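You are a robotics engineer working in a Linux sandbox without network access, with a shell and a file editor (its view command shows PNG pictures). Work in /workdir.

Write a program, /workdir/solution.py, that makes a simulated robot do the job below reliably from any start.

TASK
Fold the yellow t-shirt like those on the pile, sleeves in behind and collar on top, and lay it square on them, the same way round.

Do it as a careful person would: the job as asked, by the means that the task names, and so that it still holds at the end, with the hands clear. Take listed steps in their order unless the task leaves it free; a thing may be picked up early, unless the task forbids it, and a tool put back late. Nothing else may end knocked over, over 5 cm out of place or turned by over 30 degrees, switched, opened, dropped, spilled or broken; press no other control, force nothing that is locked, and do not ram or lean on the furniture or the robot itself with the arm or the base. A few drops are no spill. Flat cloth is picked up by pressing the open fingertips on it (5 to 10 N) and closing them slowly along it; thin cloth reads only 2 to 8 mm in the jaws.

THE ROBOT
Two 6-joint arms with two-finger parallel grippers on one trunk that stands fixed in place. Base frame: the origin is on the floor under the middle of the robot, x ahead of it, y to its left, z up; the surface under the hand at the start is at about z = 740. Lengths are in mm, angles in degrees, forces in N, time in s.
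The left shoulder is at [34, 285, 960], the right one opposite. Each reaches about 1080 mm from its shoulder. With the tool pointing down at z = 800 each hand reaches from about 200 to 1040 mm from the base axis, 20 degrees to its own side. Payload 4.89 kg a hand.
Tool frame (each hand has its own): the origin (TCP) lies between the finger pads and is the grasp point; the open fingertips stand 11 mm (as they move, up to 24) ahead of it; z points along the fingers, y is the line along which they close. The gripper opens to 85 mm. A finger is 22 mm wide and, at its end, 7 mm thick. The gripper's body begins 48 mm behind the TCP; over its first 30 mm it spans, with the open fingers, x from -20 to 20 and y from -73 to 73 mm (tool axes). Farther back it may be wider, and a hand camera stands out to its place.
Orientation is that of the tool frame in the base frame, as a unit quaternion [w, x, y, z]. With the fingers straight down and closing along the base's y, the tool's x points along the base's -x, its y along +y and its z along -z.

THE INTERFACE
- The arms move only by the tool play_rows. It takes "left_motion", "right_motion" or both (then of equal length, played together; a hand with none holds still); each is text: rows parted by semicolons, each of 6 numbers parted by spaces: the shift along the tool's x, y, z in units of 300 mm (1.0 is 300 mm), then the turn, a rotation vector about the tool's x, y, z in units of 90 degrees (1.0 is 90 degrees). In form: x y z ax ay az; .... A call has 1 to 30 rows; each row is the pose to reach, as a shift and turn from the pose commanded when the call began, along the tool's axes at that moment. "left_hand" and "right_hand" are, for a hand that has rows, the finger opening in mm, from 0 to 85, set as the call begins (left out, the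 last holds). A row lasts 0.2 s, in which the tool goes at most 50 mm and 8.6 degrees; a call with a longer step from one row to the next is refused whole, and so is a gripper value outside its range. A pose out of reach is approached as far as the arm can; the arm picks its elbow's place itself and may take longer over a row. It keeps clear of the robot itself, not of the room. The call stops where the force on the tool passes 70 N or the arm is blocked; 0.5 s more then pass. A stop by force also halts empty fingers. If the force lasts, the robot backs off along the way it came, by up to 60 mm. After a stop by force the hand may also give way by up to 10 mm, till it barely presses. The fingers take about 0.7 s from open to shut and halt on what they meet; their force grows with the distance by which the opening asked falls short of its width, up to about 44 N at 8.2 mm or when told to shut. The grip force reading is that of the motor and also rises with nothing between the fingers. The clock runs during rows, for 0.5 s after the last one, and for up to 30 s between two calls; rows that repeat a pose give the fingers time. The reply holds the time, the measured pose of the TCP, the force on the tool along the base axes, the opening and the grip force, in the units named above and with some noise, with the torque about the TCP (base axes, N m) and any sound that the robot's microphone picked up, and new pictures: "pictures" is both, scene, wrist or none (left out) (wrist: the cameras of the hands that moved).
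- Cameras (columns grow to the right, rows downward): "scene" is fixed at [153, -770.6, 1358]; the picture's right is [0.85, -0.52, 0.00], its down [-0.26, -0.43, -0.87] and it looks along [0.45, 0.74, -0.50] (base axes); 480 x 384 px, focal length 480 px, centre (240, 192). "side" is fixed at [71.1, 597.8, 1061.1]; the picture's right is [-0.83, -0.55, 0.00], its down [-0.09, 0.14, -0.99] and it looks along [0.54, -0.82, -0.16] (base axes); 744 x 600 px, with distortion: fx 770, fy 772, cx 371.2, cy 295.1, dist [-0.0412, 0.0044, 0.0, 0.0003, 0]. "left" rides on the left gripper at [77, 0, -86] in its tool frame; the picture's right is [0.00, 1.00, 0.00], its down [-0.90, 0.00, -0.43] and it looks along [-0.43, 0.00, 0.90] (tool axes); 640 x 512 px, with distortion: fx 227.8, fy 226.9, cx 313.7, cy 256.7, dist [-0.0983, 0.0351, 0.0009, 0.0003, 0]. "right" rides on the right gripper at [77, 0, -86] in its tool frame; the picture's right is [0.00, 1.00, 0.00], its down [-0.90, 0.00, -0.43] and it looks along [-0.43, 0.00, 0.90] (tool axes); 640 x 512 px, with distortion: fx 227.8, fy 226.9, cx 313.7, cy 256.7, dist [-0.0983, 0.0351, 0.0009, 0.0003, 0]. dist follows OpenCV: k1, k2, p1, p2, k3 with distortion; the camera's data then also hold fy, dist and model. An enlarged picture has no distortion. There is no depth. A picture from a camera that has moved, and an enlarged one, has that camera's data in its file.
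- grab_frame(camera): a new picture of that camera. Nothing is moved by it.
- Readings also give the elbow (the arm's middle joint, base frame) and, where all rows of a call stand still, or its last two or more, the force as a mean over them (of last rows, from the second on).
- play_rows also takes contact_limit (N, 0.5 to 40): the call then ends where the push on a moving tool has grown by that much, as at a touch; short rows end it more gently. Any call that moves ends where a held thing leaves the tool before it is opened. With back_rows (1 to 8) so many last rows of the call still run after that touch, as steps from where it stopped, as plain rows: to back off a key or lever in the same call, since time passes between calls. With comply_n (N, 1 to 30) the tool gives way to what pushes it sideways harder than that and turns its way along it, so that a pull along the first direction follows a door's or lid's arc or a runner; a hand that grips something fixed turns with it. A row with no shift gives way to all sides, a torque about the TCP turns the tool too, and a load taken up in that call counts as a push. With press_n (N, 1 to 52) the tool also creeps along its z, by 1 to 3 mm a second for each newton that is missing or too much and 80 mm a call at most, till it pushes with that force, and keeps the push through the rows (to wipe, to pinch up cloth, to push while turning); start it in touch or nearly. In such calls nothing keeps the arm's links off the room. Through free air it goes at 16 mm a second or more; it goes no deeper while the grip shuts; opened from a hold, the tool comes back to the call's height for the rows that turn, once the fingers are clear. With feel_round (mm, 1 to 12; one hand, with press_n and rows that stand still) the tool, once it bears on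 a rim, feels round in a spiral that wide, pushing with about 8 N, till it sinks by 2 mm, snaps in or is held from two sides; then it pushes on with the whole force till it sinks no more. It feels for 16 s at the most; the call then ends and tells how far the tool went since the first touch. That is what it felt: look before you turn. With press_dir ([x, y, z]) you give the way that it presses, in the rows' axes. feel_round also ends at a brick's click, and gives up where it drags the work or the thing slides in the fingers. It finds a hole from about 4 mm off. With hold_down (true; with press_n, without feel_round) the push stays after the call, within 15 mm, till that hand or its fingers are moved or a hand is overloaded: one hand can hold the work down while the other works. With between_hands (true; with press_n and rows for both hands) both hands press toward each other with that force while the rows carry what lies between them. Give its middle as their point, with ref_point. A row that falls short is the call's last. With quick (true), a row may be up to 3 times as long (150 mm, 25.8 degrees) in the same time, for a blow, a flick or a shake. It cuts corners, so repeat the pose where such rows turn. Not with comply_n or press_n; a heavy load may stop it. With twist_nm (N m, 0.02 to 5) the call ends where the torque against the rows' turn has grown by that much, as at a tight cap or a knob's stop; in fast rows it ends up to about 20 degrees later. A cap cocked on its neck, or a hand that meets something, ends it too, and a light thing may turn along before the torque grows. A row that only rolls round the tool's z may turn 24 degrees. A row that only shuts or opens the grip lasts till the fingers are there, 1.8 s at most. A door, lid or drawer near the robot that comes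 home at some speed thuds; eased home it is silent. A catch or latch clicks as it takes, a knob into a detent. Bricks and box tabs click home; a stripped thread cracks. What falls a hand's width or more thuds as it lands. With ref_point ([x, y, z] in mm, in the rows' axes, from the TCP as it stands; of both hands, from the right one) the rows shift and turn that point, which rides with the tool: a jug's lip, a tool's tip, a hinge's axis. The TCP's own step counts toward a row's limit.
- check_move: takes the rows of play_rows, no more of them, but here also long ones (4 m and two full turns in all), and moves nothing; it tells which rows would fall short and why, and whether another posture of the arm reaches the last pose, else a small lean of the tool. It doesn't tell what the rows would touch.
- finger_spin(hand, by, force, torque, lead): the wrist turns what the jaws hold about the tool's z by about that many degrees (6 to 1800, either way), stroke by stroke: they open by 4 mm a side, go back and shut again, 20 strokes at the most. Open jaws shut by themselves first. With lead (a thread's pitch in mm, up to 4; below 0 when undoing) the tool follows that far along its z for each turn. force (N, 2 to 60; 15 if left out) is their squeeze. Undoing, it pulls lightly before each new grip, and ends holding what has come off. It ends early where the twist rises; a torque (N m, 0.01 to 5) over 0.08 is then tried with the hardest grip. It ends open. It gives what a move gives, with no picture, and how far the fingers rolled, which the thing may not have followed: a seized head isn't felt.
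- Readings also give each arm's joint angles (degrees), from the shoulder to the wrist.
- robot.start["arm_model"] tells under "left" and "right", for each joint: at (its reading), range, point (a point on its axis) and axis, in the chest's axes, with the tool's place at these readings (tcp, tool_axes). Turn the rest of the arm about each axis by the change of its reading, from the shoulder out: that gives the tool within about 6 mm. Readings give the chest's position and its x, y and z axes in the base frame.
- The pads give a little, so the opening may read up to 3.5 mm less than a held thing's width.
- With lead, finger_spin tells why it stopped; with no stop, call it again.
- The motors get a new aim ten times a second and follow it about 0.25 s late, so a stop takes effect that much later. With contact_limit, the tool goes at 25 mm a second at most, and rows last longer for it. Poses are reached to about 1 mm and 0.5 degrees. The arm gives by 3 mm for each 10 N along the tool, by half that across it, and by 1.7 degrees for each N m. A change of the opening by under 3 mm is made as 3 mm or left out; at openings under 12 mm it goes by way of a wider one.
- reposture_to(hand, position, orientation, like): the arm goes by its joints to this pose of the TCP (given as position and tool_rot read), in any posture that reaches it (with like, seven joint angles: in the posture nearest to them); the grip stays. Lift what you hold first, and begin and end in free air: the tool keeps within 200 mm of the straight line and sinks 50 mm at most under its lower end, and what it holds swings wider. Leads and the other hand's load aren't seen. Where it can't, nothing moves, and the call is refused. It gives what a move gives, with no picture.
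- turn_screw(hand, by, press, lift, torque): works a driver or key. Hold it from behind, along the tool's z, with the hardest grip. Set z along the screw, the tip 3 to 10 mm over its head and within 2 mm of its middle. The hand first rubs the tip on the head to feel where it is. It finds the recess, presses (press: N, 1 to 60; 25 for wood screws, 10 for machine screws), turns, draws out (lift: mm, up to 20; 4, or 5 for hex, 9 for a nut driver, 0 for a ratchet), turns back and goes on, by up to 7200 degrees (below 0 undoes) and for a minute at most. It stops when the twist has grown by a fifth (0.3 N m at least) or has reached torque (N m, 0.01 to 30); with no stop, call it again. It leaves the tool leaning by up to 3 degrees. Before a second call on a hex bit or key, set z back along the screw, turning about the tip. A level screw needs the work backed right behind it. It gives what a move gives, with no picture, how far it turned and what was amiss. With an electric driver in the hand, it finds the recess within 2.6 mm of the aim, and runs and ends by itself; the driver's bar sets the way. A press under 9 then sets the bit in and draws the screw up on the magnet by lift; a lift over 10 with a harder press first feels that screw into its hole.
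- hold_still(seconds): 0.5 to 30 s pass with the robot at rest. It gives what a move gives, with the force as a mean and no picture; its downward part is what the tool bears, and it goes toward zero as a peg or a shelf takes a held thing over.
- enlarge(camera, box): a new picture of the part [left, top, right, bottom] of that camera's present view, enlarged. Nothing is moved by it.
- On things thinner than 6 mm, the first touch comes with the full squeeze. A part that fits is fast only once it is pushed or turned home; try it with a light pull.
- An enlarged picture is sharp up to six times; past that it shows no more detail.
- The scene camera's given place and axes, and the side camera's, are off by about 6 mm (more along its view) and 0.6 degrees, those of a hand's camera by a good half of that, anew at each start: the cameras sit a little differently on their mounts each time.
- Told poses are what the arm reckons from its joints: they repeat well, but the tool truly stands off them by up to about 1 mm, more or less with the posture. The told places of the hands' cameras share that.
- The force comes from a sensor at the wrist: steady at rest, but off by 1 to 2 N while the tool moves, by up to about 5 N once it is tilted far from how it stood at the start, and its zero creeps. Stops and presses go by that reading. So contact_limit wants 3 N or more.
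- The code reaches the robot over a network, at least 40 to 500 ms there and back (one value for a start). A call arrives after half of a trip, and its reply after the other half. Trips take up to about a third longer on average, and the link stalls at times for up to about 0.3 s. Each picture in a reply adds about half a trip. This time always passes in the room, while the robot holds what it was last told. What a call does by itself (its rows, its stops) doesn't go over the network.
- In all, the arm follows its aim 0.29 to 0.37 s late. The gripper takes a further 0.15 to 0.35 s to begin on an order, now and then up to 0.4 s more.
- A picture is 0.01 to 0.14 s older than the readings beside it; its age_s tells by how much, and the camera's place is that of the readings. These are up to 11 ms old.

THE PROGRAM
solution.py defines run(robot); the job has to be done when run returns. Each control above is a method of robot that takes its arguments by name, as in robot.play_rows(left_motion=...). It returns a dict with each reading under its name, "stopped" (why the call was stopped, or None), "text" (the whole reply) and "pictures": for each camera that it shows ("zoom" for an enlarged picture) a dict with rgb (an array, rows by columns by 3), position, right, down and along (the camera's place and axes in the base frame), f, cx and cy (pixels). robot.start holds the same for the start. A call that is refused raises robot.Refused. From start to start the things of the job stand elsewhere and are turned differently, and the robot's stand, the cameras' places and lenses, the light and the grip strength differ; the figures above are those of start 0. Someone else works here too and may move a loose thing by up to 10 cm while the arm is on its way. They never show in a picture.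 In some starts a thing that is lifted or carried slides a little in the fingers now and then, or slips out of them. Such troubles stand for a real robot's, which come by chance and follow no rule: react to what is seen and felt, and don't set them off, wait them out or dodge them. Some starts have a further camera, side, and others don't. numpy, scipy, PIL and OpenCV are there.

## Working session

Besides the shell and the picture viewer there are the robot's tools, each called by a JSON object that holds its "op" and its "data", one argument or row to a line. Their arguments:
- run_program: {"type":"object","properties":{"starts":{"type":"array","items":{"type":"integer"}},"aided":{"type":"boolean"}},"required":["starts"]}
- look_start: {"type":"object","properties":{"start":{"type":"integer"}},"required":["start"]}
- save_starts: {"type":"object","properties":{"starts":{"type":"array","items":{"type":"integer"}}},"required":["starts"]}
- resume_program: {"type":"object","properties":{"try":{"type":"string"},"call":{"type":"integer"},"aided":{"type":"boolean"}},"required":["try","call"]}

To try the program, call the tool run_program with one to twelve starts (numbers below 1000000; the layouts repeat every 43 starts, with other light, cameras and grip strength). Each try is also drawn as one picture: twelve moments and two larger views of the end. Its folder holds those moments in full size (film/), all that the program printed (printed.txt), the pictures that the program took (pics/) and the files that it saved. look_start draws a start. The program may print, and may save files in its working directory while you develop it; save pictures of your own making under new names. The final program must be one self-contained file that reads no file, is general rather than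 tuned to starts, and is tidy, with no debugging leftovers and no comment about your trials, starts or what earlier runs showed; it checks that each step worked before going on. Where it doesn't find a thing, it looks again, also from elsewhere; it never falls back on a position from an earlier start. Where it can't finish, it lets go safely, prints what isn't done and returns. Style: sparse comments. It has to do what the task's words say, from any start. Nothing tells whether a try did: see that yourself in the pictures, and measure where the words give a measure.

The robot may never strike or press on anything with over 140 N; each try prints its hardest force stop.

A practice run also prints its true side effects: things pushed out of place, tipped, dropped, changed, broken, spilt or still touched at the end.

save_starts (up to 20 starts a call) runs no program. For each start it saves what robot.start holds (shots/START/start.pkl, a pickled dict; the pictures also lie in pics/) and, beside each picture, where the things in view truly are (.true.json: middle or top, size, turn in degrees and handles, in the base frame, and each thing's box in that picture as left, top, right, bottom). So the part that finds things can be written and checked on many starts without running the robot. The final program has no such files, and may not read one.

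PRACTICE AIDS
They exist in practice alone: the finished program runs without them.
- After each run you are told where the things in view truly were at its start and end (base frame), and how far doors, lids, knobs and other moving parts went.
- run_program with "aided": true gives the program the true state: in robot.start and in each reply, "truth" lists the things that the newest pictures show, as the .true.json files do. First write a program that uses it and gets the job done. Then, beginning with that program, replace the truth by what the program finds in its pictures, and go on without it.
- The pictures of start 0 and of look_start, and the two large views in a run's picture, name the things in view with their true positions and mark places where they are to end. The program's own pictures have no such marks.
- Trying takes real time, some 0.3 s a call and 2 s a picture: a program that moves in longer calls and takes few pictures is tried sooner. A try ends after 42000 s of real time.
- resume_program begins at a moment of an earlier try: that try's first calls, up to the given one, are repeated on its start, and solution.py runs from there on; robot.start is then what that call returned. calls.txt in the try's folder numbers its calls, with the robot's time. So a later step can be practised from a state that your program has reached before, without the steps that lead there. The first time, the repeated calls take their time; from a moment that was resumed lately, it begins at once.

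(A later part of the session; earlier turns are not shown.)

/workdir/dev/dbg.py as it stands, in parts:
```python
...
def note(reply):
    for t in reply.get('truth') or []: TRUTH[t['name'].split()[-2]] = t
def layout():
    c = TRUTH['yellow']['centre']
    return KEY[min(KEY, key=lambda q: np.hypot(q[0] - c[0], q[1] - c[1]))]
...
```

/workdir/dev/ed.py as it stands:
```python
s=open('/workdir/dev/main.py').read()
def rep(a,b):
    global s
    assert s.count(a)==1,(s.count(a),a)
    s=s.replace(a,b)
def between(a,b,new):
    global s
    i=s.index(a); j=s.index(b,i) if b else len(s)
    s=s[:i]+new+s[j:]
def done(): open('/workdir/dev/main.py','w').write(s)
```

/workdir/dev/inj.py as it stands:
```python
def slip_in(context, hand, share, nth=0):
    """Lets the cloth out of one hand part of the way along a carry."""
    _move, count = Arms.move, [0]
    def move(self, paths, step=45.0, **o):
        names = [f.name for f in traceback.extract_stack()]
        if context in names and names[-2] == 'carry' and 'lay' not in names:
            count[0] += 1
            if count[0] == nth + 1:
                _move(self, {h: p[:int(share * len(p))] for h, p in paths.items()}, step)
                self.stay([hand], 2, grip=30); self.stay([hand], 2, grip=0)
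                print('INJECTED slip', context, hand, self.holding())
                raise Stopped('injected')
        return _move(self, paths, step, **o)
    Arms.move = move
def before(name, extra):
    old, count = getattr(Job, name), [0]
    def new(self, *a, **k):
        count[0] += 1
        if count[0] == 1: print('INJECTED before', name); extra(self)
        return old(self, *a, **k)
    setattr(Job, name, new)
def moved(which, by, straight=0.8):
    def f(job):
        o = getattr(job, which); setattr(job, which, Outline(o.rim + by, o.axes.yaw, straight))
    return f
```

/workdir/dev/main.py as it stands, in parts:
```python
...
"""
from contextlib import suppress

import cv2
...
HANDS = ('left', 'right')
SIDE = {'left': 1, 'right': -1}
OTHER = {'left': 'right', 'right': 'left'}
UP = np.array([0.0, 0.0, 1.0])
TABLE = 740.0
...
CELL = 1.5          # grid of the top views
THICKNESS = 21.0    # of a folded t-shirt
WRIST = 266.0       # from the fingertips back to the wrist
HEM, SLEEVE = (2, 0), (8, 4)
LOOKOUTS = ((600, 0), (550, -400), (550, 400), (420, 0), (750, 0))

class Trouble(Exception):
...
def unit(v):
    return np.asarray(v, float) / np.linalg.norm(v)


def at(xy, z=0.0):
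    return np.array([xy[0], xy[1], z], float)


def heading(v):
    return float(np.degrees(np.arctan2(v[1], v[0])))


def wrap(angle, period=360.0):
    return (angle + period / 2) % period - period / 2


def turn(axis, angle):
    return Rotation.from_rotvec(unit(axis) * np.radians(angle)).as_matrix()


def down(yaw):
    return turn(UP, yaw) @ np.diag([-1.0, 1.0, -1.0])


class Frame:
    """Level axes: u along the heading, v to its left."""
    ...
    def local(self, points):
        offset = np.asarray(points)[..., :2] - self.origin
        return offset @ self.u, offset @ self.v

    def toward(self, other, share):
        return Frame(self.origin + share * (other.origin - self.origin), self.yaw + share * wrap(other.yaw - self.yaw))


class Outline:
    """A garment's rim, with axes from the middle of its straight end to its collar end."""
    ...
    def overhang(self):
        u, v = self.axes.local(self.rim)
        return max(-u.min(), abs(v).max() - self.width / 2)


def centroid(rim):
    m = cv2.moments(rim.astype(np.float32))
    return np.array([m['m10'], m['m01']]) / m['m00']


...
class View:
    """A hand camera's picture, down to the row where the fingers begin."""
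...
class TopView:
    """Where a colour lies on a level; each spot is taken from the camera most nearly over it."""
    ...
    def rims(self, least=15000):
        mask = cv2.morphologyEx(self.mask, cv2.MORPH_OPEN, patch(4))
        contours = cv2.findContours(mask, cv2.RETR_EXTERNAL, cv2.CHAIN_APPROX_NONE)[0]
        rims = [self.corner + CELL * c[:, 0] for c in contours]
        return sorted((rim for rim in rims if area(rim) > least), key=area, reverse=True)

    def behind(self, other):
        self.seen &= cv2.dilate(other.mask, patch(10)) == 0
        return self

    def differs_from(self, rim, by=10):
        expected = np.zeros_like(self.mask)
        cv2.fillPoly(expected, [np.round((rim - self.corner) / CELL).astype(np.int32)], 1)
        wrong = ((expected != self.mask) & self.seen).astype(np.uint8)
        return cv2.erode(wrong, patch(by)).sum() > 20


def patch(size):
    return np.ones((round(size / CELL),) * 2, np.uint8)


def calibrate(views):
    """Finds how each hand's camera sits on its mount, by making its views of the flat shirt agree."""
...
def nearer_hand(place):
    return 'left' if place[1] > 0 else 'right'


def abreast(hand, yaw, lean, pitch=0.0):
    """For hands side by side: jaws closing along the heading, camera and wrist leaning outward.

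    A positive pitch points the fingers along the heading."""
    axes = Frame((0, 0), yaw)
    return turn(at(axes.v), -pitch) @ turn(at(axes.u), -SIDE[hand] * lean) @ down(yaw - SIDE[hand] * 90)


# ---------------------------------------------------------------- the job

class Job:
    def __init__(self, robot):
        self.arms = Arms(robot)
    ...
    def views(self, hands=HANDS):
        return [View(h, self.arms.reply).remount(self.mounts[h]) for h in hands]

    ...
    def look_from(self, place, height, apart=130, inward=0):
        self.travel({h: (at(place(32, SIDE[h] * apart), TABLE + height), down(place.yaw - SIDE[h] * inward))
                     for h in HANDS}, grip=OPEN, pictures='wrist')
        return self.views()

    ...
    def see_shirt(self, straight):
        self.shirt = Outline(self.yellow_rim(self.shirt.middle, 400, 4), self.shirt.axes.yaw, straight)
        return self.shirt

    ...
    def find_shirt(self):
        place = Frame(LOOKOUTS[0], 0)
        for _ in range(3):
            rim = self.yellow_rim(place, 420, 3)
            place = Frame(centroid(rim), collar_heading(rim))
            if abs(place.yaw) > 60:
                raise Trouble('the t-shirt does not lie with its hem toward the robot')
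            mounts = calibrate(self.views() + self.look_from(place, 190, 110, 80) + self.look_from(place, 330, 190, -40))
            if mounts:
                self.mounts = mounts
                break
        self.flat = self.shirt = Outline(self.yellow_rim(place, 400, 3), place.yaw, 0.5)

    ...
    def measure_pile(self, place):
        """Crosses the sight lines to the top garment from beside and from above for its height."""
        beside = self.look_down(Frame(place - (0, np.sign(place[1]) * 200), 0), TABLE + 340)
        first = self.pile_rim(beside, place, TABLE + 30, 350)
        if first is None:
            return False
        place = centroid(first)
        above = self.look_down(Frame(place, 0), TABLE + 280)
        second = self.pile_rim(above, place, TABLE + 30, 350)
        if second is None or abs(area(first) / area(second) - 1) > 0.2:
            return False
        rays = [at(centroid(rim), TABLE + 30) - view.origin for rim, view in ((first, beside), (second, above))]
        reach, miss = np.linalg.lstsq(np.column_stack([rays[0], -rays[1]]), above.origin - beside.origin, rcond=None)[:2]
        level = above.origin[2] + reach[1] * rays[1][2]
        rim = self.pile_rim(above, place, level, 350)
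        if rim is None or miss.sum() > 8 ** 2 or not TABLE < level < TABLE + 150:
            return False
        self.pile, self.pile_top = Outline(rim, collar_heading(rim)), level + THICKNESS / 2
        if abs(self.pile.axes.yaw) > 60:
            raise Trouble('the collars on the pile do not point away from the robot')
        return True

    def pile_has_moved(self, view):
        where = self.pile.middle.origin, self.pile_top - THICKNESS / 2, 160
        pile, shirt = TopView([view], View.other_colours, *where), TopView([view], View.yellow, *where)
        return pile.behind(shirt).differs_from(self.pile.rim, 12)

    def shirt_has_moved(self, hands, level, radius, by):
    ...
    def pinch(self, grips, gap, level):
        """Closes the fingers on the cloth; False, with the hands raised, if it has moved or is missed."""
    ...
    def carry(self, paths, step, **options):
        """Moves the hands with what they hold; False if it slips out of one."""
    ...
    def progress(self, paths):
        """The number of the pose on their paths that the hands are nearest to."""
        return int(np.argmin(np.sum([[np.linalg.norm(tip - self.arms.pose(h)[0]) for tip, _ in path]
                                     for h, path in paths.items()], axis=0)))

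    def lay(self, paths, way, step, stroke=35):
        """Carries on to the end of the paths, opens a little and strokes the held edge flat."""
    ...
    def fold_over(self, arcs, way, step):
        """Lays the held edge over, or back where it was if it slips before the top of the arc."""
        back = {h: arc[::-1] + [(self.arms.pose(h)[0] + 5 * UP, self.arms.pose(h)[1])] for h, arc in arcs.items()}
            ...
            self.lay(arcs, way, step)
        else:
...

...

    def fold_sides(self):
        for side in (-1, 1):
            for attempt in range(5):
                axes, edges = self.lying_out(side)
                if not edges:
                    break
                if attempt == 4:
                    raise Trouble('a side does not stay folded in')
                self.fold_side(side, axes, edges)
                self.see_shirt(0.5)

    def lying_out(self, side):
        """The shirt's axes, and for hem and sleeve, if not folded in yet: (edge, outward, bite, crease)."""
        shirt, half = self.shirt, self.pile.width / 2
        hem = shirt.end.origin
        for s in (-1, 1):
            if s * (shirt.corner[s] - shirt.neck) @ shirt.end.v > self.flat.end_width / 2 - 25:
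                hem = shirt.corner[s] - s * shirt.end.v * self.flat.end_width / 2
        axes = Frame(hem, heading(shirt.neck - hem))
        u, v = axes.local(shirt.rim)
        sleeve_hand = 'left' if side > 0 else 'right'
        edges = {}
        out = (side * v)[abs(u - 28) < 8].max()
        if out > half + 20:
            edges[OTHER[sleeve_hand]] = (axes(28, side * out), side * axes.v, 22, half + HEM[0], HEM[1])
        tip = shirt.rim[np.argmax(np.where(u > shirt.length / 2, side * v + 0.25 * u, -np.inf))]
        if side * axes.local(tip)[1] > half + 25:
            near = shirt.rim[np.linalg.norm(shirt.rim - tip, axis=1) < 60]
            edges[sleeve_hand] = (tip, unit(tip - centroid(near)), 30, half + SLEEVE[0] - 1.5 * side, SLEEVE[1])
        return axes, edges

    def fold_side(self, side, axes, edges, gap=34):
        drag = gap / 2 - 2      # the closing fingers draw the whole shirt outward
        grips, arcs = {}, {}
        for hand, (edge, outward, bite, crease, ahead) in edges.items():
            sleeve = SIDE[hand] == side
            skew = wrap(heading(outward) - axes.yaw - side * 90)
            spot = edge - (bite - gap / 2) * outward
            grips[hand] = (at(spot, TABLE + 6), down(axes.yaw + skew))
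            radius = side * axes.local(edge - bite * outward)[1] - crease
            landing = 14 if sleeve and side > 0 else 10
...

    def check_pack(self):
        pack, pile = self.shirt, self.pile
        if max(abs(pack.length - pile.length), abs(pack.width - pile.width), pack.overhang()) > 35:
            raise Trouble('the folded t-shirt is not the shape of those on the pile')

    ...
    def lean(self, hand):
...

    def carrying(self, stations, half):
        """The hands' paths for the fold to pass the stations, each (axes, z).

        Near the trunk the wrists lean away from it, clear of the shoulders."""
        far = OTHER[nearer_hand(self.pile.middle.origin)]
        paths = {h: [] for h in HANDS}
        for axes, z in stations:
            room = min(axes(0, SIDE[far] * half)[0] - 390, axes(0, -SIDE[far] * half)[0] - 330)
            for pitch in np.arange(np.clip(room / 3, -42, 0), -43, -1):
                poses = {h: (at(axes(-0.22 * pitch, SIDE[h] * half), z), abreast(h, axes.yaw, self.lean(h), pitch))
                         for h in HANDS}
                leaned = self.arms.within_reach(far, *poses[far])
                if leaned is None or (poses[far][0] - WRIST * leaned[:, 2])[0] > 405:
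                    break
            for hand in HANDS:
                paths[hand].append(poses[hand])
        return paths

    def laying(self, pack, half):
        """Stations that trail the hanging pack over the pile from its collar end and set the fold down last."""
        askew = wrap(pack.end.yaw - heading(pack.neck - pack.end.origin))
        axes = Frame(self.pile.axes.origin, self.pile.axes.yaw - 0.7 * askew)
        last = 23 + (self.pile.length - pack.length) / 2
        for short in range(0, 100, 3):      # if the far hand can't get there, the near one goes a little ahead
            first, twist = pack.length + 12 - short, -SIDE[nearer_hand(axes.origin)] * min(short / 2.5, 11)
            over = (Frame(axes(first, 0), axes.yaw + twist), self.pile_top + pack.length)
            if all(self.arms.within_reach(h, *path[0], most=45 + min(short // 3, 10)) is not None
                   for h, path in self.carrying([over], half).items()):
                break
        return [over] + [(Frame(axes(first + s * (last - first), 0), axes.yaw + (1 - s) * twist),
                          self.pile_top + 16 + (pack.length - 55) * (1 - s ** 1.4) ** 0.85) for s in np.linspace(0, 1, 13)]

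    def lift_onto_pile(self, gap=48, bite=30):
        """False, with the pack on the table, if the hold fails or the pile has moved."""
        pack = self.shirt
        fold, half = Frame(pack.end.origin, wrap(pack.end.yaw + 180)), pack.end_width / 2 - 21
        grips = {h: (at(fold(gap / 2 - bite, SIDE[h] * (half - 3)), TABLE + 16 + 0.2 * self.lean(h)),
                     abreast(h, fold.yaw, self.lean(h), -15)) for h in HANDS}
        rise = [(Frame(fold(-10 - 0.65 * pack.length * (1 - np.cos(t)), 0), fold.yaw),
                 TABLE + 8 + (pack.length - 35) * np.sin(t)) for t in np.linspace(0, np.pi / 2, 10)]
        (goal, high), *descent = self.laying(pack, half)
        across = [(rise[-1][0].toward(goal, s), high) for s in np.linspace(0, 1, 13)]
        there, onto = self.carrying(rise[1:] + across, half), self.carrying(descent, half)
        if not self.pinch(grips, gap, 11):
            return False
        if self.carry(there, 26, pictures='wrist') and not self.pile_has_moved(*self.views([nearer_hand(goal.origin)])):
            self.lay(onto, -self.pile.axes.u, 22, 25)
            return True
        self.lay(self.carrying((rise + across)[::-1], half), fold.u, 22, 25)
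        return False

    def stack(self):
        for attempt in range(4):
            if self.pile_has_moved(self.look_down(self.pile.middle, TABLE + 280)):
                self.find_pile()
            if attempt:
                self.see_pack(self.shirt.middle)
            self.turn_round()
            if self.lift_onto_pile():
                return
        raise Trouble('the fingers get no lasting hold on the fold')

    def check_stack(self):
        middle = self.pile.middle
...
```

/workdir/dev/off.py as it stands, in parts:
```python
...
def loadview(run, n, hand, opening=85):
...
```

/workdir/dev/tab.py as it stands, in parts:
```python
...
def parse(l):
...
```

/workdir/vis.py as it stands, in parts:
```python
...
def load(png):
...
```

View /tmp/s.png

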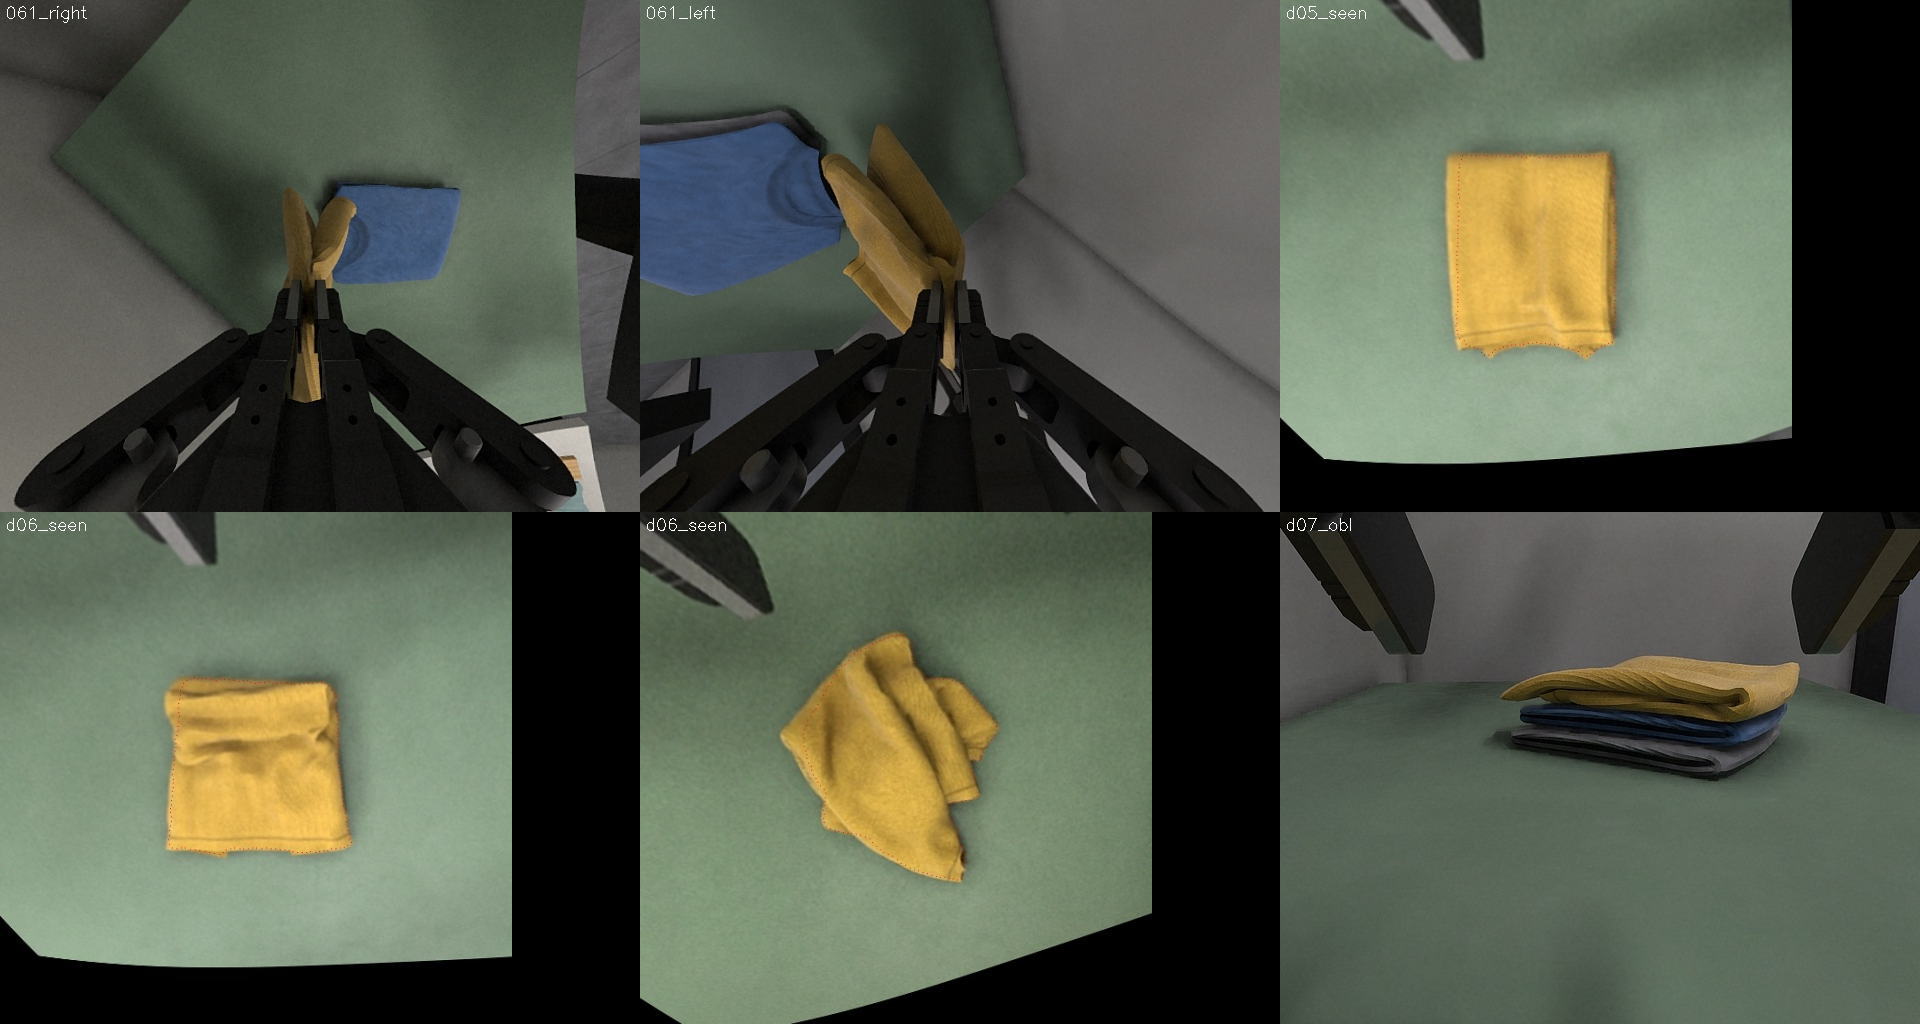

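```bash
cd /workdir/dev && cp main.py main_v15.py && cat > e16.py <<'E'
exec(open('ed.py').read())
rep("HEM, SLEEVE = (2, 0), (8, 4)\n", "")
rep('''    def differs_from(self, rim, by=10):
        expected = np.zeros_like(self.mask)
        cv2.fillPoly(expected, [np.round((rim - self.corner) / CELL).astype(np.int32)], 1)
        wrong = ((expected != self.mask) & self.seen).astype(np.uint8)
        return cv2.erode(wrong, patch(by)).sum() > 20

''', '''    def differs_from(self, rim, by=12):
        wrong = (stencil(rim - self.corner, len(self.mask)) != self.mask) & self.seen
        return cv2.erode(wrong.astype(np.uint8), patch(by)).sum() > 20

    def best_fit(self, outline):
        """The outline, moved to where it covers most of the colour and least of anything else."""
        worth = np.where(self.seen, 2.0 * self.mask - 1, 0).astype(np.float32)
        fits = []
        for angle in range(-40, 41):
            rim = outline.rim @ turn(UP, angle)[:2, :2].T
            rim -= rim.min(axis=0)
            scores = cv2.matchTemplate(worth, stencil(rim, int(rim.max() / CELL) + 2), cv2.TM_CCORR)
            _, score, _, cell = cv2.minMaxLoc(scores)
            fits.append((score, rim + self.corner + CELL * np.array(cell), outline.axes.yaw + angle))
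        return Outline(*max(fits, key=lambda fit: fit[0])[1:])


def stencil(rim, cells):
    return cv2.fillPoly(np.zeros((cells, cells), np.float32), [np.round(rim / CELL).astype(np.int32)], 1)

''')
rep('''    def pile_has_moved(self, view):
        where = self.pile.middle.origin, self.pile_top - THICKNESS / 2, 160
        pile, shirt = TopView([view], View.other_colours, *where), TopView([view], View.yellow, *where)
        return pile.behind(shirt).differs_from(self.pile.rim, 12)
''', '''    def round_pile(self, view, radius):
        where = self.pile.middle.origin, self.pile_top - THICKNESS / 2, radius
        return TopView([view], View.other_colours, *where).behind(TopView([view], View.yellow, *where))

    def pile_has_moved(self, view):
        return self.round_pile(view, 160).differs_from(self.pile.rim)
''')
rep('''            mounts = calibrate(self.views() + self.look_from(place, 190, 110, 80) + self.look_from(place, 330, 190, -40))
''', '''            views = self.views() + self.look_from(place, 190, 110, 80) + self.look_from(place, 330, 190, -40)
            mounts = calibrate(views)
''')
rep('''        reach, miss = np.linalg.lstsq(np.column_stack([rays[0], -rays[1]]), above.origin - beside.origin, rcond=None)[:2]
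''', '''        baseline = above.origin - beside.origin
        reach, miss = np.linalg.lstsq(np.column_stack([rays[0], -rays[1]]), baseline, rcond=None)[:2]
''')
between("    def fold_sides(self):", "    def check_pack(self):", '''    def fold_sides(self):
        for side in (-1, 1):
            for attempt in range(5):
                axes, flaps = self.lying_out(side)
                if not flaps:
                    break
                if attempt == 4:
                    raise Trouble('a side does not stay folded in')
                self.fold_side(side, axes, flaps)
                self.see_shirt(0.5)

    def lying_out(self, side):
        """The shirt's axes and, by hand, that side's hem corner and sleeve if they are not folded in yet."""
        shirt, half = self.shirt, self.pile.width / 2
        hem = shirt.end.origin
        for s in (-1, 1):
            if s * (shirt.corner[s] - shirt.neck) @ shirt.end.v > self.flat.end_width / 2 - 25:
                hem = shirt.corner[s] - s * shirt.end.v * self.flat.end_width / 2
        axes = Frame(hem, heading(shirt.neck - hem))
        u, v = axes.local(shirt.rim)
        sleeve_hand = 'left' if side > 0 else 'right'
        flaps = {}
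        out = (side * v)[abs(u - 28) < 8].max(initial=0)
        if out > half + 20:
            flaps[OTHER[sleeve_hand]] = Flap(axes(28, side * out), side * axes.v, bite=22, crease=half, ahead=5)
        tip = shirt.rim[np.argmax(np.where(u > shirt.length / 2, side * v + 0.25 * u, -np.inf))]
        if side * axes.local(tip)[1] > half + 25:
            outward = unit(tip - centroid(shirt.rim[np.linalg.norm(shirt.rim - tip, axis=1) < 60]))
            flaps[sleeve_hand] = Flap(tip, outward, bite=30, crease=half + 6.5 - 1.5 * side, ahead=-14)
        return axes, flaps

    def fold_side(self, side, axes, flaps, gap=34):
        drag = gap / 2 - 2      # the closing fingers draw the whole shirt outward
        grips, arcs = {}, {}
        for hand, flap in flaps.items():
            skew = wrap(heading(flap.outward) - axes.yaw - side * 90)
            spot = flap.edge - (flap.bite - gap / 2) * flap.outward
            radius = side * axes.local(flap.edge - flap.bite * flap.outward)[1] - flap.crease
            landing = 14 if SIDE[hand] == side == 1 else 10     # the second sleeve lands on the first
            grips[hand], arcs[hand] = (at(spot, TABLE + 6), down(axes.yaw + skew)), []
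            for t in np.linspace(0, np.pi, 13)[1:]:
                u = axes.local(spot)[0] + flap.ahead * (1 - np.cos(t)) / 2
                v = side * (flap.crease + drag + radius * np.cos(t))
                z = TABLE + 2 + 0.9 * radius * np.sin(t) + landing * t / np.pi
                arcs[hand].append((at(axes(u, v), z), down(axes.yaw + skew * np.cos(t))))
        if self.pinch(grips, gap, 3):
            self.fold_over(arcs, -side * axes.v, 25)

    def fold_hem(self, gap=32, bite=24):
        for _ in range(4):
            strip = self.shirt = Outline(self.shirt.rim, self.shirt.axes.yaw)
            if strip.overhang() > 30 or strip.length < 0.9 * self.flat.length:
                raise Trouble('the folded sides do not make a straight strip')
            axes, half = strip.axes, strip.end_width / 2 - 17
            crease = strip.length / 2 - 7.5
            radius, drag = crease - bite, gap / 2 - 2
            grips, arcs = {}, {}
            for hand in HANDS:
                spot = axes(bite - gap / 2, SIDE[hand] * half)
                grips[hand], arcs[hand] = (at(spot, TABLE + 10), abreast(hand, axes.yaw, 4, 8)), []
                for t in np.linspace(0, np.pi, 19)[1:]:
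                    u = crease - drag - radius * np.cos(t) - 10 * t / np.pi
                    v = SIDE[hand] * (half + 3 * min(t, 1))
                    z = TABLE + 3 + 0.9 * radius * np.sin(t) + 18 * t / np.pi
                    arcs[hand].append((at(axes(u, v), z), abreast(hand, axes.yaw, 4, -25 * t / np.pi)))
            if self.pinch(grips, gap, 5):
                self.fold_over(arcs, axes.u, 30)
            if self.see_shirt(0.8).length < 0.7 * self.flat.length:
                return self.check_pack()
        raise Trouble('the hem does not stay folded up')

''')
rep('''        if max(abs(pack.length - pile.length), abs(pack.width - pile.width), pack.overhang()) > 35:
''', '''        if max(abs(pack.length - pile.length), abs(pack.width - pile.width)) > 35 or pack.overhang() > 22:
''')
rep('''        return [over] + [(Frame(axes(first + s * (last - first), 0), axes.yaw + (1 - s) * twist),
                          self.pile_top + 16 + (pack.length - 55) * (1 - s ** 1.4) ** 0.85) for s in np.linspace(0, 1, 13)]
''', '''        return [over] + trailing((over[0], over[1] - 39), (Frame(axes(last, 0), axes.yaw), self.pile_top + 16))
''')
between("    def lift_onto_pile(self", "    def stack(self):", '''    def lift_onto_pile(self, gap=48, bite=30):
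        """False, with the pack on the table, if the hold fails or the pile is lost from sight."""
        pack = self.shirt
        fold, half = Frame(pack.end.origin, wrap(pack.end.yaw + 180)), pack.end_width / 2 - 21
        grips = {h: (at(fold(gap / 2 - bite, SIDE[h] * (half - 3)), TABLE + 16 + 0.2 * self.lean(h)),
                     abreast(h, fold.yaw, self.lean(h), -15)) for h in HANDS}
        if not self.pinch(grips, gap, 11):
            return False
        rise = [(Frame(fold(-10 - 0.65 * pack.length * (1 - np.cos(t)), 0), fold.yaw),
                 TABLE + 8 + (pack.length - 35) * np.sin(t)) for t in np.linspace(0, np.pi / 2, 10)]
        route, passed = list(rise), 1
        for _ in range(3):
            (goal, high), *descent = self.laying(pack, half)
            route += [(route[-1][0].toward(goal, s), high) for s in np.linspace(0, 1, 13)]
            if not self.carry(self.carrying(route[passed:], half), 26, pictures='wrist'):
                break
            view, passed = self.views([nearer_hand(goal.origin)])[0], len(route)
            if not self.pile_has_moved(view):
                self.lay(self.carrying(descent, half), -self.pile.axes.u, 22, 25)
                return True
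            self.pile = self.round_pile(view, 280).best_fit(self.pile)
            if self.pile_has_moved(view):
                break
        reached = self.progress(self.carrying(route, half))
        back = route[min(reached, len(rise) - 1):reached + 1][::-1]
        axes, z = back[-1]
        back += trailing(back[-1], (Frame(axes(1.15 * (z - TABLE), 0), axes.yaw), TABLE + 16))
        self.lay(self.carrying(back, half), fold.u, 22, 25)
        return False

''')
rep('''

# ---------------------------------------------------------------- the job
''', '''

def trailing(first, last):
    """Stations, each (axes, z), along which a hanging cloth is drawn out flat."""
    (start, high), (end, low) = first, last
    return [(start.toward(end, s), low + (high - low) * (1 - s ** 1.4) ** 0.85) for s in np.linspace(0, 1, 13)]


# ---------------------------------------------------------------- the job

# Taken a bite in from its edge, turned over a crease beside the shirt's middle and laid down a little ahead.
Flap = namedtuple('Flap', 'edge outward bite crease ahead')

''')
rep("from contextlib import suppress\n", "from collections import namedtuple\nfrom contextlib import suppress\n")
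rep('''        """The hands' paths for the fold to pass the stations, each (axes, z).

        Near the trunk the wrists lean away from it, clear of the shoulders."""''', '''        """The hands' paths for the fold to pass the stations; near the trunk the wrists lean away from it."""''')
done()
E
python3 e16.py && awk 'length>120{print FILENAME": "FNR": "length}' main.py; python3 -m pyflakes main.py 2>&1 | head; cat off.py | head -50; cat ../runs/015_start46/pics/061_right.json; grep MOUNTS ../runs/015_start46/printed.txt
```

```text
python3.13: No module named pyflakes
import sys, json, re, ast
sys.path.insert(0,'/workdir/dev')
from main import *
def loadview(run, n, hand, opening=85):
    c=json.load(open(f'/workdir/runs/{run}/pics/{n:03d}_{hand}.json')); c['rgb']=cv2.imread(f'/workdir/runs/{run}/pics/{n:03d}_{hand}.png')[:,:,::-1].copy()
    m=re.search(r'MOUNTS (.*)',open(f'/workdir/runs/{run}/printed.txt').read())
    v=View(hand,{'pictures':{hand:c},hand+'_opening':opening}); v.rgb=c['rgb']
    return v.remount(np.array(ast.literal_eval(m.group(1))[hand])) if m else v
def orth(view,F,z,r,res=1.,rims=()):
    U,V=np.meshgrid(np.arange(r,-r,-res),np.arange(r,-r,-res),indexing='ij')
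    P=F.origin+U[...,None]*F.u+V[...,None]*F.v
    im=cv2.remap(view.rgb,view.pixels(np.dstack([P,np.full_like(U,z)])).astype('f4'),None,cv2.INTER_CUBIC)
    for rim,col in zip(rims,((255,0,0),(255,255,255),(0,255,0))):
        u,v=F.local(rim); ok=(abs(u)<r-1)&(abs(v)<r-1)
        im[np.round((r-u[ok])/res).astype(int),np.round((r-v[ok])/res).astype(int)]=col
    return im
{"position": [637.0, -554.9, 1115.4], "right": [-0.8717, 0.49, -0.0007], "down": [0.426, 0.7587, 0.4927], "along": [0.242, 0.4293, -0.8702], "f": 227.8, "cx": 313.7, "cy": 256.7, "fy": 226.9, "dist": [-0.0983, 0.0351, 0.0009, 0.0003, 0], "model": "radial", "age_s": 0.036}MOUNTS {'left': [3.25, 2.68, 1.8, 0.05, 0.44, -0.39], 'right': [1.83, 2.25, -2.36, 0.47, 0.71, -0.25]}
```

```bash
cd /workdir/dev && cat > t16.py <<'E'
from off import *
import glob,os,time
rng=np.random.default_rng(0)
for run in sorted(glob.glob('/workdir/runs/015_*')):
    run=os.path.basename(run); txt=open(f'/workdir/runs/{run}/printed.txt').read()
    m=re.search(r'PILE \[\s*(\S+)\s+(\S+)\s*\] yaw (\S+).*top (\S+)',txt); x,y,yaw,top=map(float,m.groups())
    ns=sorted(int(os.path.basename(f)[:3]) for f in glob.glob(f'/workdir/runs/{run}/pics/*_right.json'))
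    vs={n:json.load(open(f'/workdir/runs/{run}/pics/{n:03d}_right.json')) for n in ns}
    hang=[n for n in ns if vs[n]['down'][1]>0.6 and vs[n]['position'][2]>1050 and vs[n]['position'][1]<-400 and n>30]
    if not hang: continue
    job=Job.__new__(Job); job.pile_top=top
    rim=TopView([loadview(run,9,'right')],View.other_colours,(x,y),top-10.5,200).rims()[0]
    true=Outline(rim,yaw)
    view=loadview(run,hang[0],'right',6)
    out=[]
    for k in range(2):
        a=rng.uniform(-25,25); d=rng.uniform(-70,70,2)
        job.pile=Outline((rim-(x,y))@turn(UP,a)[:2,:2].T+(x,y)+d,yaw+a)
        t=time.time(); mv=job.pile_has_moved(view)
        job.pile=job.round_pile(view,280).best_fit(job.pile)
        out+=[mv,np.round(true.middle.local(job.pile.middle.origin),1),round(job.pile.axes.yaw-true.axes.yaw,1),job.pile_has_moved(view),round(time.time()-t,1),'|']
    print(run,np.round(true.middle.origin-(x,y),1),*out)
E
python3 t16.py
```

```text
015_start107 [-0.3  0.3] True [ 1.4 -1.3] -1.2 False 0.2 | True [ 1.5 -0.3] -0.2 False 0.1 |Traceback (most recent call last):
  File "/workdir/dev/t16.py", line 12, in <module>
    rim=TopView([loadview(run,9,'right')],View.other_colours,(x,y),top-10.5,200).rims()[0]
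        ~~~~~~~~~~~~~~~~~~~~~~~~~~~~~~~~~~~~~~~~~~~~~~~~~~~~~~~~~~~~~~~~~~~~~~~~~~~~~~~^^^
IndexError: list index out of range
```

```bash
cd /workdir/dev && sed -i "s/loadview(run,9,'right')/loadview(run,min([n for n in ns if n<18],key=lambda n:np.hypot(vs[n]['position'][0]-x,vs[n]['position'][1]-y)),'right')/" t16.py && python3 t16.py
```

```text
015_start107 [-0.3  0.3] True [ 1.4 -1.3] -1.2 False 0.2 | True [ 1.5 -0.3] -0.2 False 0.2 |
015_start112 [-0.1 -0.1] True [ 2.3 -0.5] -0.7 False 0.2 | True [ 2.8 -0.7] -1.2 False 0.2 |
015_start44 [ 0.1 -0. ] True [ 4.5 -0.5] -1.1 False 0.1 | True [ 3.9 -1.5] -1.2 False 0.2 |
015_start45 [0.4 0.1] True [ 1.  -0.6] -0.0 False 0.2 | True [1.6 0.7] 0.2 False 0.2 |
015_start46 [-0.  -0.2] True [ 1.9 -0. ] -1.2 False 0.2 | True [1.7 0.1] 0.0 False 0.2 |
015_start49 [-0.1  0.1] True [0.7 0.2] -0.6 False 0.2 | True [-0.1 -0.1] 0.1 False 0.2 |
015_start52 [0.  0.1] True [-0.   0.9] -0.7 False 0.2 | True [ 1.2 -0.1] -1.1 False 0.2 |
015_start55 [ 0.3 -0.2] True [ 1.9 -1.5] -0.3 False 0.1 | True [ 1.7 -1.9] -0.5 False 0.1 |
015_start62 [0.3 0. ] True [ 2.4 -1.1] -0.8 False 0.2 | True [ 2.7 -0.7] -1.0 False 0.2 |
015_start86 [ 0.1 -0.1] True [ 0.8 -0.5] -1.2 False 0.2 | True [ 1.6 -0.3] -1.2 False 0.2 |
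015_start99 [ 0.3 -0.1] True [ 2.5 -1.3] 0.2 False 0.2 | True [ 1.4 -0.9] 0.0 False 0.2 |
```

```bash
cd /workdir/dev && cat > x16.py <<'E'
def no_fit():
    before('lift_onto_pile', moved('pile', (30, -30)))
    TopView.best_fit = lambda self, o: o
INJ = {1: lambda: before('lift_onto_pile', moved('pile', (30, -30))), 14: lambda: before('lift_onto_pile', moved('pile', (-60, 70))),
       20: no_fit, 25: lambda: slip_in('lift_onto_pile', 'left', 0.15), 8: lambda: slip_in('fold_hem', 'right', 0.18)}
_run = run
def run(robot):
    note(robot.start)
    print('VARIANT', layout(), 'inj' if layout() in INJ else '')
    INJ.get(layout(), lambda: 0)()
    try: _run(robot)
    except Exception: print('FAILED', traceback.format_exc()[-900:])
    print(' ' * 3000)
E
cat main.py dbg.py inj.py x16.py > ../solution.py && python3 -c "import ast;ast.parse(open('/workdir/solution.py').read())"
```

```text
(no output)
```

{"op": "run_program", "data": {
  "starts": [133,134,140,144,152,156,157,130,143,149,154,137],
  "aided": true
}}

```text
start 133: the program ran to its end; ended at 173 s after 61 calls; force stops 0; side effects: none; picture: runs/016_start133/film.png
truly, at the start (base frame, mm): yellow t-shirt middle [546.0, -40.0, 742.0], its own corners (two of the hem, then the upper outer ends) [[333.0, -230.0, 742.0], [298.0, 101.0, 742.0], [633.0, 223.0, 743.0], [687.0, -279.0, 743.0]], the middle of its top edge [747.0, -18.0, 742.0], 100% lying open; folded blue t-shirt middle [404.0, -566.0, 771.0], turned -97.0 degrees; folded grey t-shirt middle [414.0, -569.0, 750.0], turned -99.0 degrees
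truly, at the end (base frame, mm): yellow t-shirt middle [390.0, -563.0, 794.0], its own corners (two of the hem, then the upper outer ends) [[492.0, -491.0, 787.0], [474.0, -611.0, 786.0], [429.0, -523.0, 791.0], [427.0, -592.0, 798.0]], the middle of its top edge [506.0, -577.0, 783.0], 29% lying open; folded blue t-shirt middle [404.0, -566.0, 771.0], turned -97.0 degrees; folded grey t-shirt middle [414.0, -569.0, 750.0], turned -99.0 degrees

start 134: the program ran to its end; ended at 48 s after 16 calls; force stops 0; side effects: none; picture: runs/016_start134/film.png
truly, at the start (base frame, mm): yellow t-shirt middle [684.0, 58.0, 742.0], its own corners (two of the hem, then the upper outer ends) [[553.0, -195.0, 742.0], [402.0, 101.0, 742.0], [672.0, 335.0, 743.0], [901.0, -115.0, 743.0]], the middle of its top edge [865.0, 150.0, 742.0], 100% lying open; folded blue t-shirt middle [559.0, -441.0, 771.0], turned -73.0 degrees; folded grey t-shirt middle [568.0, -428.0, 750.0], turned -75.0 degrees
truly, at the end (base frame, mm): yellow t-shirt middle [673.0, 71.0, 744.0], its own corners (two of the hem, then the upper outer ends) [[505.0, -74.0, 755.0], [407.0, 82.0, 742.0], [671.0, 319.0, 742.0], [753.0, 139.0, 755.0]], the middle of its top edge [867.0, 136.0, 742.0], 80% lying open; folded grey t-shirt middle [568.0, -428.0, 750.0], turned -75.0 degrees; folded blue t-shirt middle [559.0, -441.0, 771.0], turned -73.0 degrees

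start 140: the program ran to its end; ended at 134 s after 49 calls; force stops 0; side effects: none; picture: runs/016_start140/film.png
truly, at the start (base frame, mm): yellow t-shirt middle [522.0, -49.0, 742.0], its own corners (two of the hem, then the upper outer ends) [[261.0, -165.0, 742.0], [328.0, 161.0, 742.0], [685.0, 175.0, 743.0], [580.0, -318.0, 741.0]], the middle of its top edge [720.0, -90.0, 742.0], 100% lying open; folded blue t-shirt middle [524.0, -505.0, 771.0], turned -108.0 degrees; folded grey t-shirt middle [534.0, -505.0, 750.0], turned -110.0 degrees
truly, at the end (base frame, mm): yellow t-shirt middle [512.0, -503.0, 794.0], its own corners (two of the hem, then the upper outer ends) [[596.0, -500.0, 792.0], [583.0, -586.0, 785.0], [563.0, -471.0, 797.0], [535.0, -553.0, 801.0]], the middle of its top edge [623.0, -545.0, 783.0], 29% lying open; folded blue t-shirt middle [524.0, -505.0, 771.0], turned -108.0 degrees; folded grey t-shirt middle [534.0, -505.0, 750.0], turned -110.0 degrees

start 144: the program ran to its end; ended at 137 s after 50 calls; force stops 0; side effects: none; picture: runs/016_start144/film.png
truly, at the start (base frame, mm): yellow t-shirt middle [698.0, 112.0, 742.0], its own corners (two of the hem, then the upper outer ends) [[452.0, -32.0, 742.0], [482.0, 299.0, 742.0], [835.0, 353.0, 743.0], [789.0, -149.0, 743.0]], the middle of its top edge [900.0, 94.0, 742.0], 100% lying open; folded blue t-shirt middle [541.0, -356.0, 771.0], turned -103.0 degrees; folded grey t-shirt middle [551.0, -358.0, 750.0], turned -106.0 degrees
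truly, at the end (base frame, mm): yellow t-shirt middle [526.0, -350.0, 795.0], its own corners (two of the hem, then the upper outer ends) [[621.0, -332.0, 786.0], [610.0, -398.0, 786.0], [571.0, -307.0, 794.0], [560.0, -408.0, 804.0]], the middle of its top edge [642.0, -376.0, 783.0], 27% lying open; folded blue t-shirt middle [541.0, -356.0, 771.0], turned -103.0 degrees; folded grey t-shirt middle [551.0, -358.0, 750.0], turned -106.0 degrees

start 152: the program ran to its end; ended at 136 s after 50 calls; force stops 0; side effects: none; picture: runs/016_start152/film.png
truly, at the start (base frame, mm): yellow t-shirt middle [553.0, 45.0, 742.0], its own corners (two of the hem, then the upper outer ends) [[346.0, -151.0, 742.0], [301.0, 179.0, 742.0], [633.0, 310.0, 743.0], [700.0, -190.0, 743.0]], the middle of its top edge [754.0, 72.0, 742.0], 100% lying open; folded blue t-shirt middle [456.0, -339.0, 771.0], turned -67.0 degrees; folded grey t-shirt middle [463.0, -335.0, 750.0], turned -69.0 degrees
truly, at the end (base frame, mm): yellow t-shirt middle [439.0, -352.0, 794.0], its own corners (two of the hem, then the upper outer ends) [[504.0, -289.0, 795.0], [546.0, -359.0, 793.0], [444.0, -299.0, 793.0], [488.0, -384.0, 796.0]], the middle of its top edge [554.0, -316.0, 783.0], 29% lying open; folded blue t-shirt middle [456.0, -339.0, 771.0], turned -67.0 degrees; folded grey t-shirt middle [463.0, -335.0, 750.0], turned -69.0 degrees

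start 156: the program ran to its end; ended at 128 s after 47 calls; force stops 0; side effects: none; picture: runs/016_start156/film.png
truly, at the start (base frame, mm): yellow t-shirt middle [625.0, 42.0, 742.0], its own corners (two of the hem, then the upper outer ends) [[355.0, -51.0, 742.0], [451.0, 268.0, 742.0], [808.0, 250.0, 743.0], [662.0, -233.0, 743.0]], the middle of its top edge [819.0, -17.0, 742.0], 100% lying open; folded blue t-shirt middle [622.0, -362.0, 771.0], turned -76.0 degrees; folded grey t-shirt middle [632.0, -350.0, 750.0], turned -78.0 degrees
truly, at the end (base frame, mm): yellow t-shirt middle [605.0, -359.0, 794.0], its own corners (two of the hem, then the upper outer ends) [[688.0, -288.0, 791.0], [709.0, -378.0, 793.0], [619.0, -304.0, 794.0], [657.0, -395.0, 795.0]], the middle of its top edge [718.0, -333.0, 783.0], 28% lying open; folded blue t-shirt middle [622.0, -362.0, 771.0], turned -76.0 degrees; folded grey t-shirt middle [632.0, -350.0, 750.0], turned -78.0 degrees

start 157: the program ran to its end; ended at 149 s after 49 calls; force stops 0; side effects: none; picture: runs/016_start157/film.png
truly, at the start (base frame, mm): yellow t-shirt middle [625.0, -3.0, 742.0], its own corners (two of the hem, then the upper outer ends) [[449.0, -227.0, 742.0], [356.0, 93.0, 742.0], [665.0, 272.0, 743.0], [806.0, -213.0, 743.0]], the middle of its top edge [820.0, 54.0, 742.0], 100% lying open; folded blue t-shirt middle [411.0, -460.0, 771.0], turned -91.0 degrees; folded grey t-shirt middle [424.0, -454.0, 750.0], turned -93.0 degrees
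truly, at the end (base frame, mm): yellow t-shirt middle [398.0, -460.0, 793.0], its own corners (two of the hem, then the upper outer ends) [[489.0, -411.0, 785.0], [492.0, -500.0, 787.0], [439.0, -413.0, 793.0], [432.0, -506.0, 795.0]], the middle of its top edge [517.0, -464.0, 783.0], 29% lying open; folded blue t-shirt middle [411.0, -460.0, 771.0], turned -91.0 degrees; folded grey t-shirt middle [424.0, -454.0, 750.0], turned -93.0 degrees

start 130: the program ran to its end; ended at 135 s after 50 calls; force stops 0; side effects: none; picture: runs/016_start130/film.png
truly, at the start (base frame, mm): yellow t-shirt middle [561.0, 61.0, 742.0], its own corners (two of the hem, then the upper outer ends) [[353.0, -134.0, 742.0], [309.0, 196.0, 742.0], [642.0, 326.0, 743.0], [707.0, -174.0, 743.0]], the middle of its top edge [762.0, 88.0, 742.0], 100% lying open; folded blue t-shirt middle [548.0, -412.0, 771.0], turned -105.0 degrees; folded grey t-shirt middle [557.0, -413.0, 750.0], turned -108.0 degrees
truly, at the end (base frame, mm): yellow t-shirt middle [533.0, -409.0, 794.0], its own corners (two of the hem, then the upper outer ends) [[642.0, -389.0, 786.0], [602.0, -484.0, 790.0], [576.0, -374.0, 791.0], [572.0, -459.0, 800.0]], the middle of its top edge [644.0, -440.0, 783.0], 29% lying open; folded blue t-shirt middle [548.0, -412.0, 771.0], turned -105.0 degrees; folded grey t-shirt middle [557.0, -413.0, 750.0], turned -108.0 degrees

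start 143: the program ran to its end; ended at 135 s after 48 calls; force stops 0; side effects: none; picture: runs/016_start143/film.png
truly, at the start (base frame, mm): yellow t-shirt middle [598.0, 34.0, 742.0], its own corners (two of the hem, then the upper outer ends) [[352.0, -111.0, 742.0], [383.0, 221.0, 742.0], [727.0, 274.0, 741.0], [690.0, -226.0, 743.0]], the middle of its top edge [799.0, 17.0, 742.0], 100% lying open; folded blue t-shirt middle [604.0, -394.0, 771.0], turned -92.0 degrees; folded grey t-shirt middle [614.0, -391.0, 750.0], turned -94.0 degrees
truly, at the end (base frame, mm): yellow t-shirt middle [591.0, -391.0, 795.0], its own corners (two of the hem, then the upper outer ends) [[685.0, -358.0, 789.0], [679.0, -432.0, 800.0], [629.0, -340.0, 792.0], [628.0, -435.0, 801.0]], the middle of its top edge [707.0, -404.0, 783.0], 28% lying open; folded blue t-shirt middle [604.0, -394.0, 771.0], turned -92.0 degrees; folded grey t-shirt middle [614.0, -391.0, 750.0], turned -94.0 degrees

start 149: the program ran to its end; ended at 184 s after 68 calls; force stops 0; side effects: none; picture: runs/016_start149/film.png
truly, at the start (base frame, mm): yellow t-shirt middle [593.0, -4.0, 742.0], its own corners (two of the hem, then the upper outer ends) [[394.0, -208.0, 742.0], [336.0, 120.0, 742.0], [662.0, 265.0, 743.0], [750.0, -232.0, 743.0]], the middle of its top edge [793.0, 32.0, 742.0], 100% lying open; folded blue t-shirt middle [509.0, -400.0, 771.0], turned -89.0 degrees; folded grey t-shirt middle [522.0, -393.0, 750.0], turned -91.0 degrees
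truly, at the end (base frame, mm): yellow t-shirt middle [495.0, -407.0, 792.0], its own corners (two of the hem, then the upper outer ends) [[581.0, -303.0, 783.0], [587.0, -470.0, 786.0], [549.0, -380.0, 787.0], [542.0, -423.0, 793.0]], the middle of its top edge [614.0, -401.0, 783.0], 32% lying open; folded blue t-shirt middle [509.0, -400.0, 771.0], turned -89.0 degrees; folded grey t-shirt middle [522.0, -393.0, 750.0], turned -91.0 degrees

start 154: the program ran to its end; ended at 174 s after 61 calls; force stops 0; side effects: none; picture: runs/016_start154/film.png
truly, at the start (base frame, mm): yellow t-shirt middle [584.0, 30.0, 742.0], its own corners (two of the hem, then the upper outer ends) [[419.0, -202.0, 742.0], [311.0, 113.0, 742.0], [612.0, 306.0, 743.0], [774.0, -172.0, 743.0]], the middle of its top edge [776.0, 96.0, 742.0], 100% lying open; folded blue t-shirt middle [584.0, -426.0, 771.0], turned -99.0 degrees; folded grey t-shirt middle [594.0, -428.0, 750.0], turned -101.0 degrees
truly, at the end (base frame, mm): yellow t-shirt middle [573.0, -421.0, 793.0], its own corners (two of the hem, then the upper outer ends) [[677.0, -374.0, 787.0], [660.0, -483.0, 786.0], [602.0, -365.0, 790.0], [599.0, -464.0, 794.0]], the middle of its top edge [692.0, -434.0, 783.0], 29% lying open; folded blue t-shirt middle [584.0, -426.0, 771.0], turned -99.0 degrees; folded grey t-shirt middle [594.0, -428.0, 750.0], turned -101.0 degrees

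start 137: the program ran to its end; ended at 162 s after 59 calls; force stops 0; side effects: none; picture: runs/016_start137/film.png
truly, at the start (base frame, mm): yellow t-shirt middle [576.0, 52.0, 742.0], its own corners (two of the hem, then the upper outer ends) [[361.0, -136.0, 742.0], [329.0, 195.0, 742.0], [666.0, 314.0, 743.0], [714.0, -189.0, 743.0]], the middle of its top edge [778.0, 71.0, 742.0], 100% lying open; folded blue t-shirt middle [493.0, -484.0, 771.0], turned -75.0 degrees; folded grey t-shirt middle [502.0, -477.0, 750.0], turned -77.0 degrees
truly, at the end (base frame, mm): yellow t-shirt middle [481.0, -486.0, 794.0], its own corners (two of the hem, then the upper outer ends) [[554.0, -405.0, 785.0], [580.0, -501.0, 785.0], [509.0, -428.0, 799.0], [533.0, -521.0, 798.0]], the middle of its top edge [593.0, -451.0, 783.0], 29% lying open; folded blue t-shirt middle [493.0, -484.0, 771.0], turned -75.0 degrees; folded grey t-shirt middle [502.0, -477.0, 750.0], turned -77.0 degrees
```

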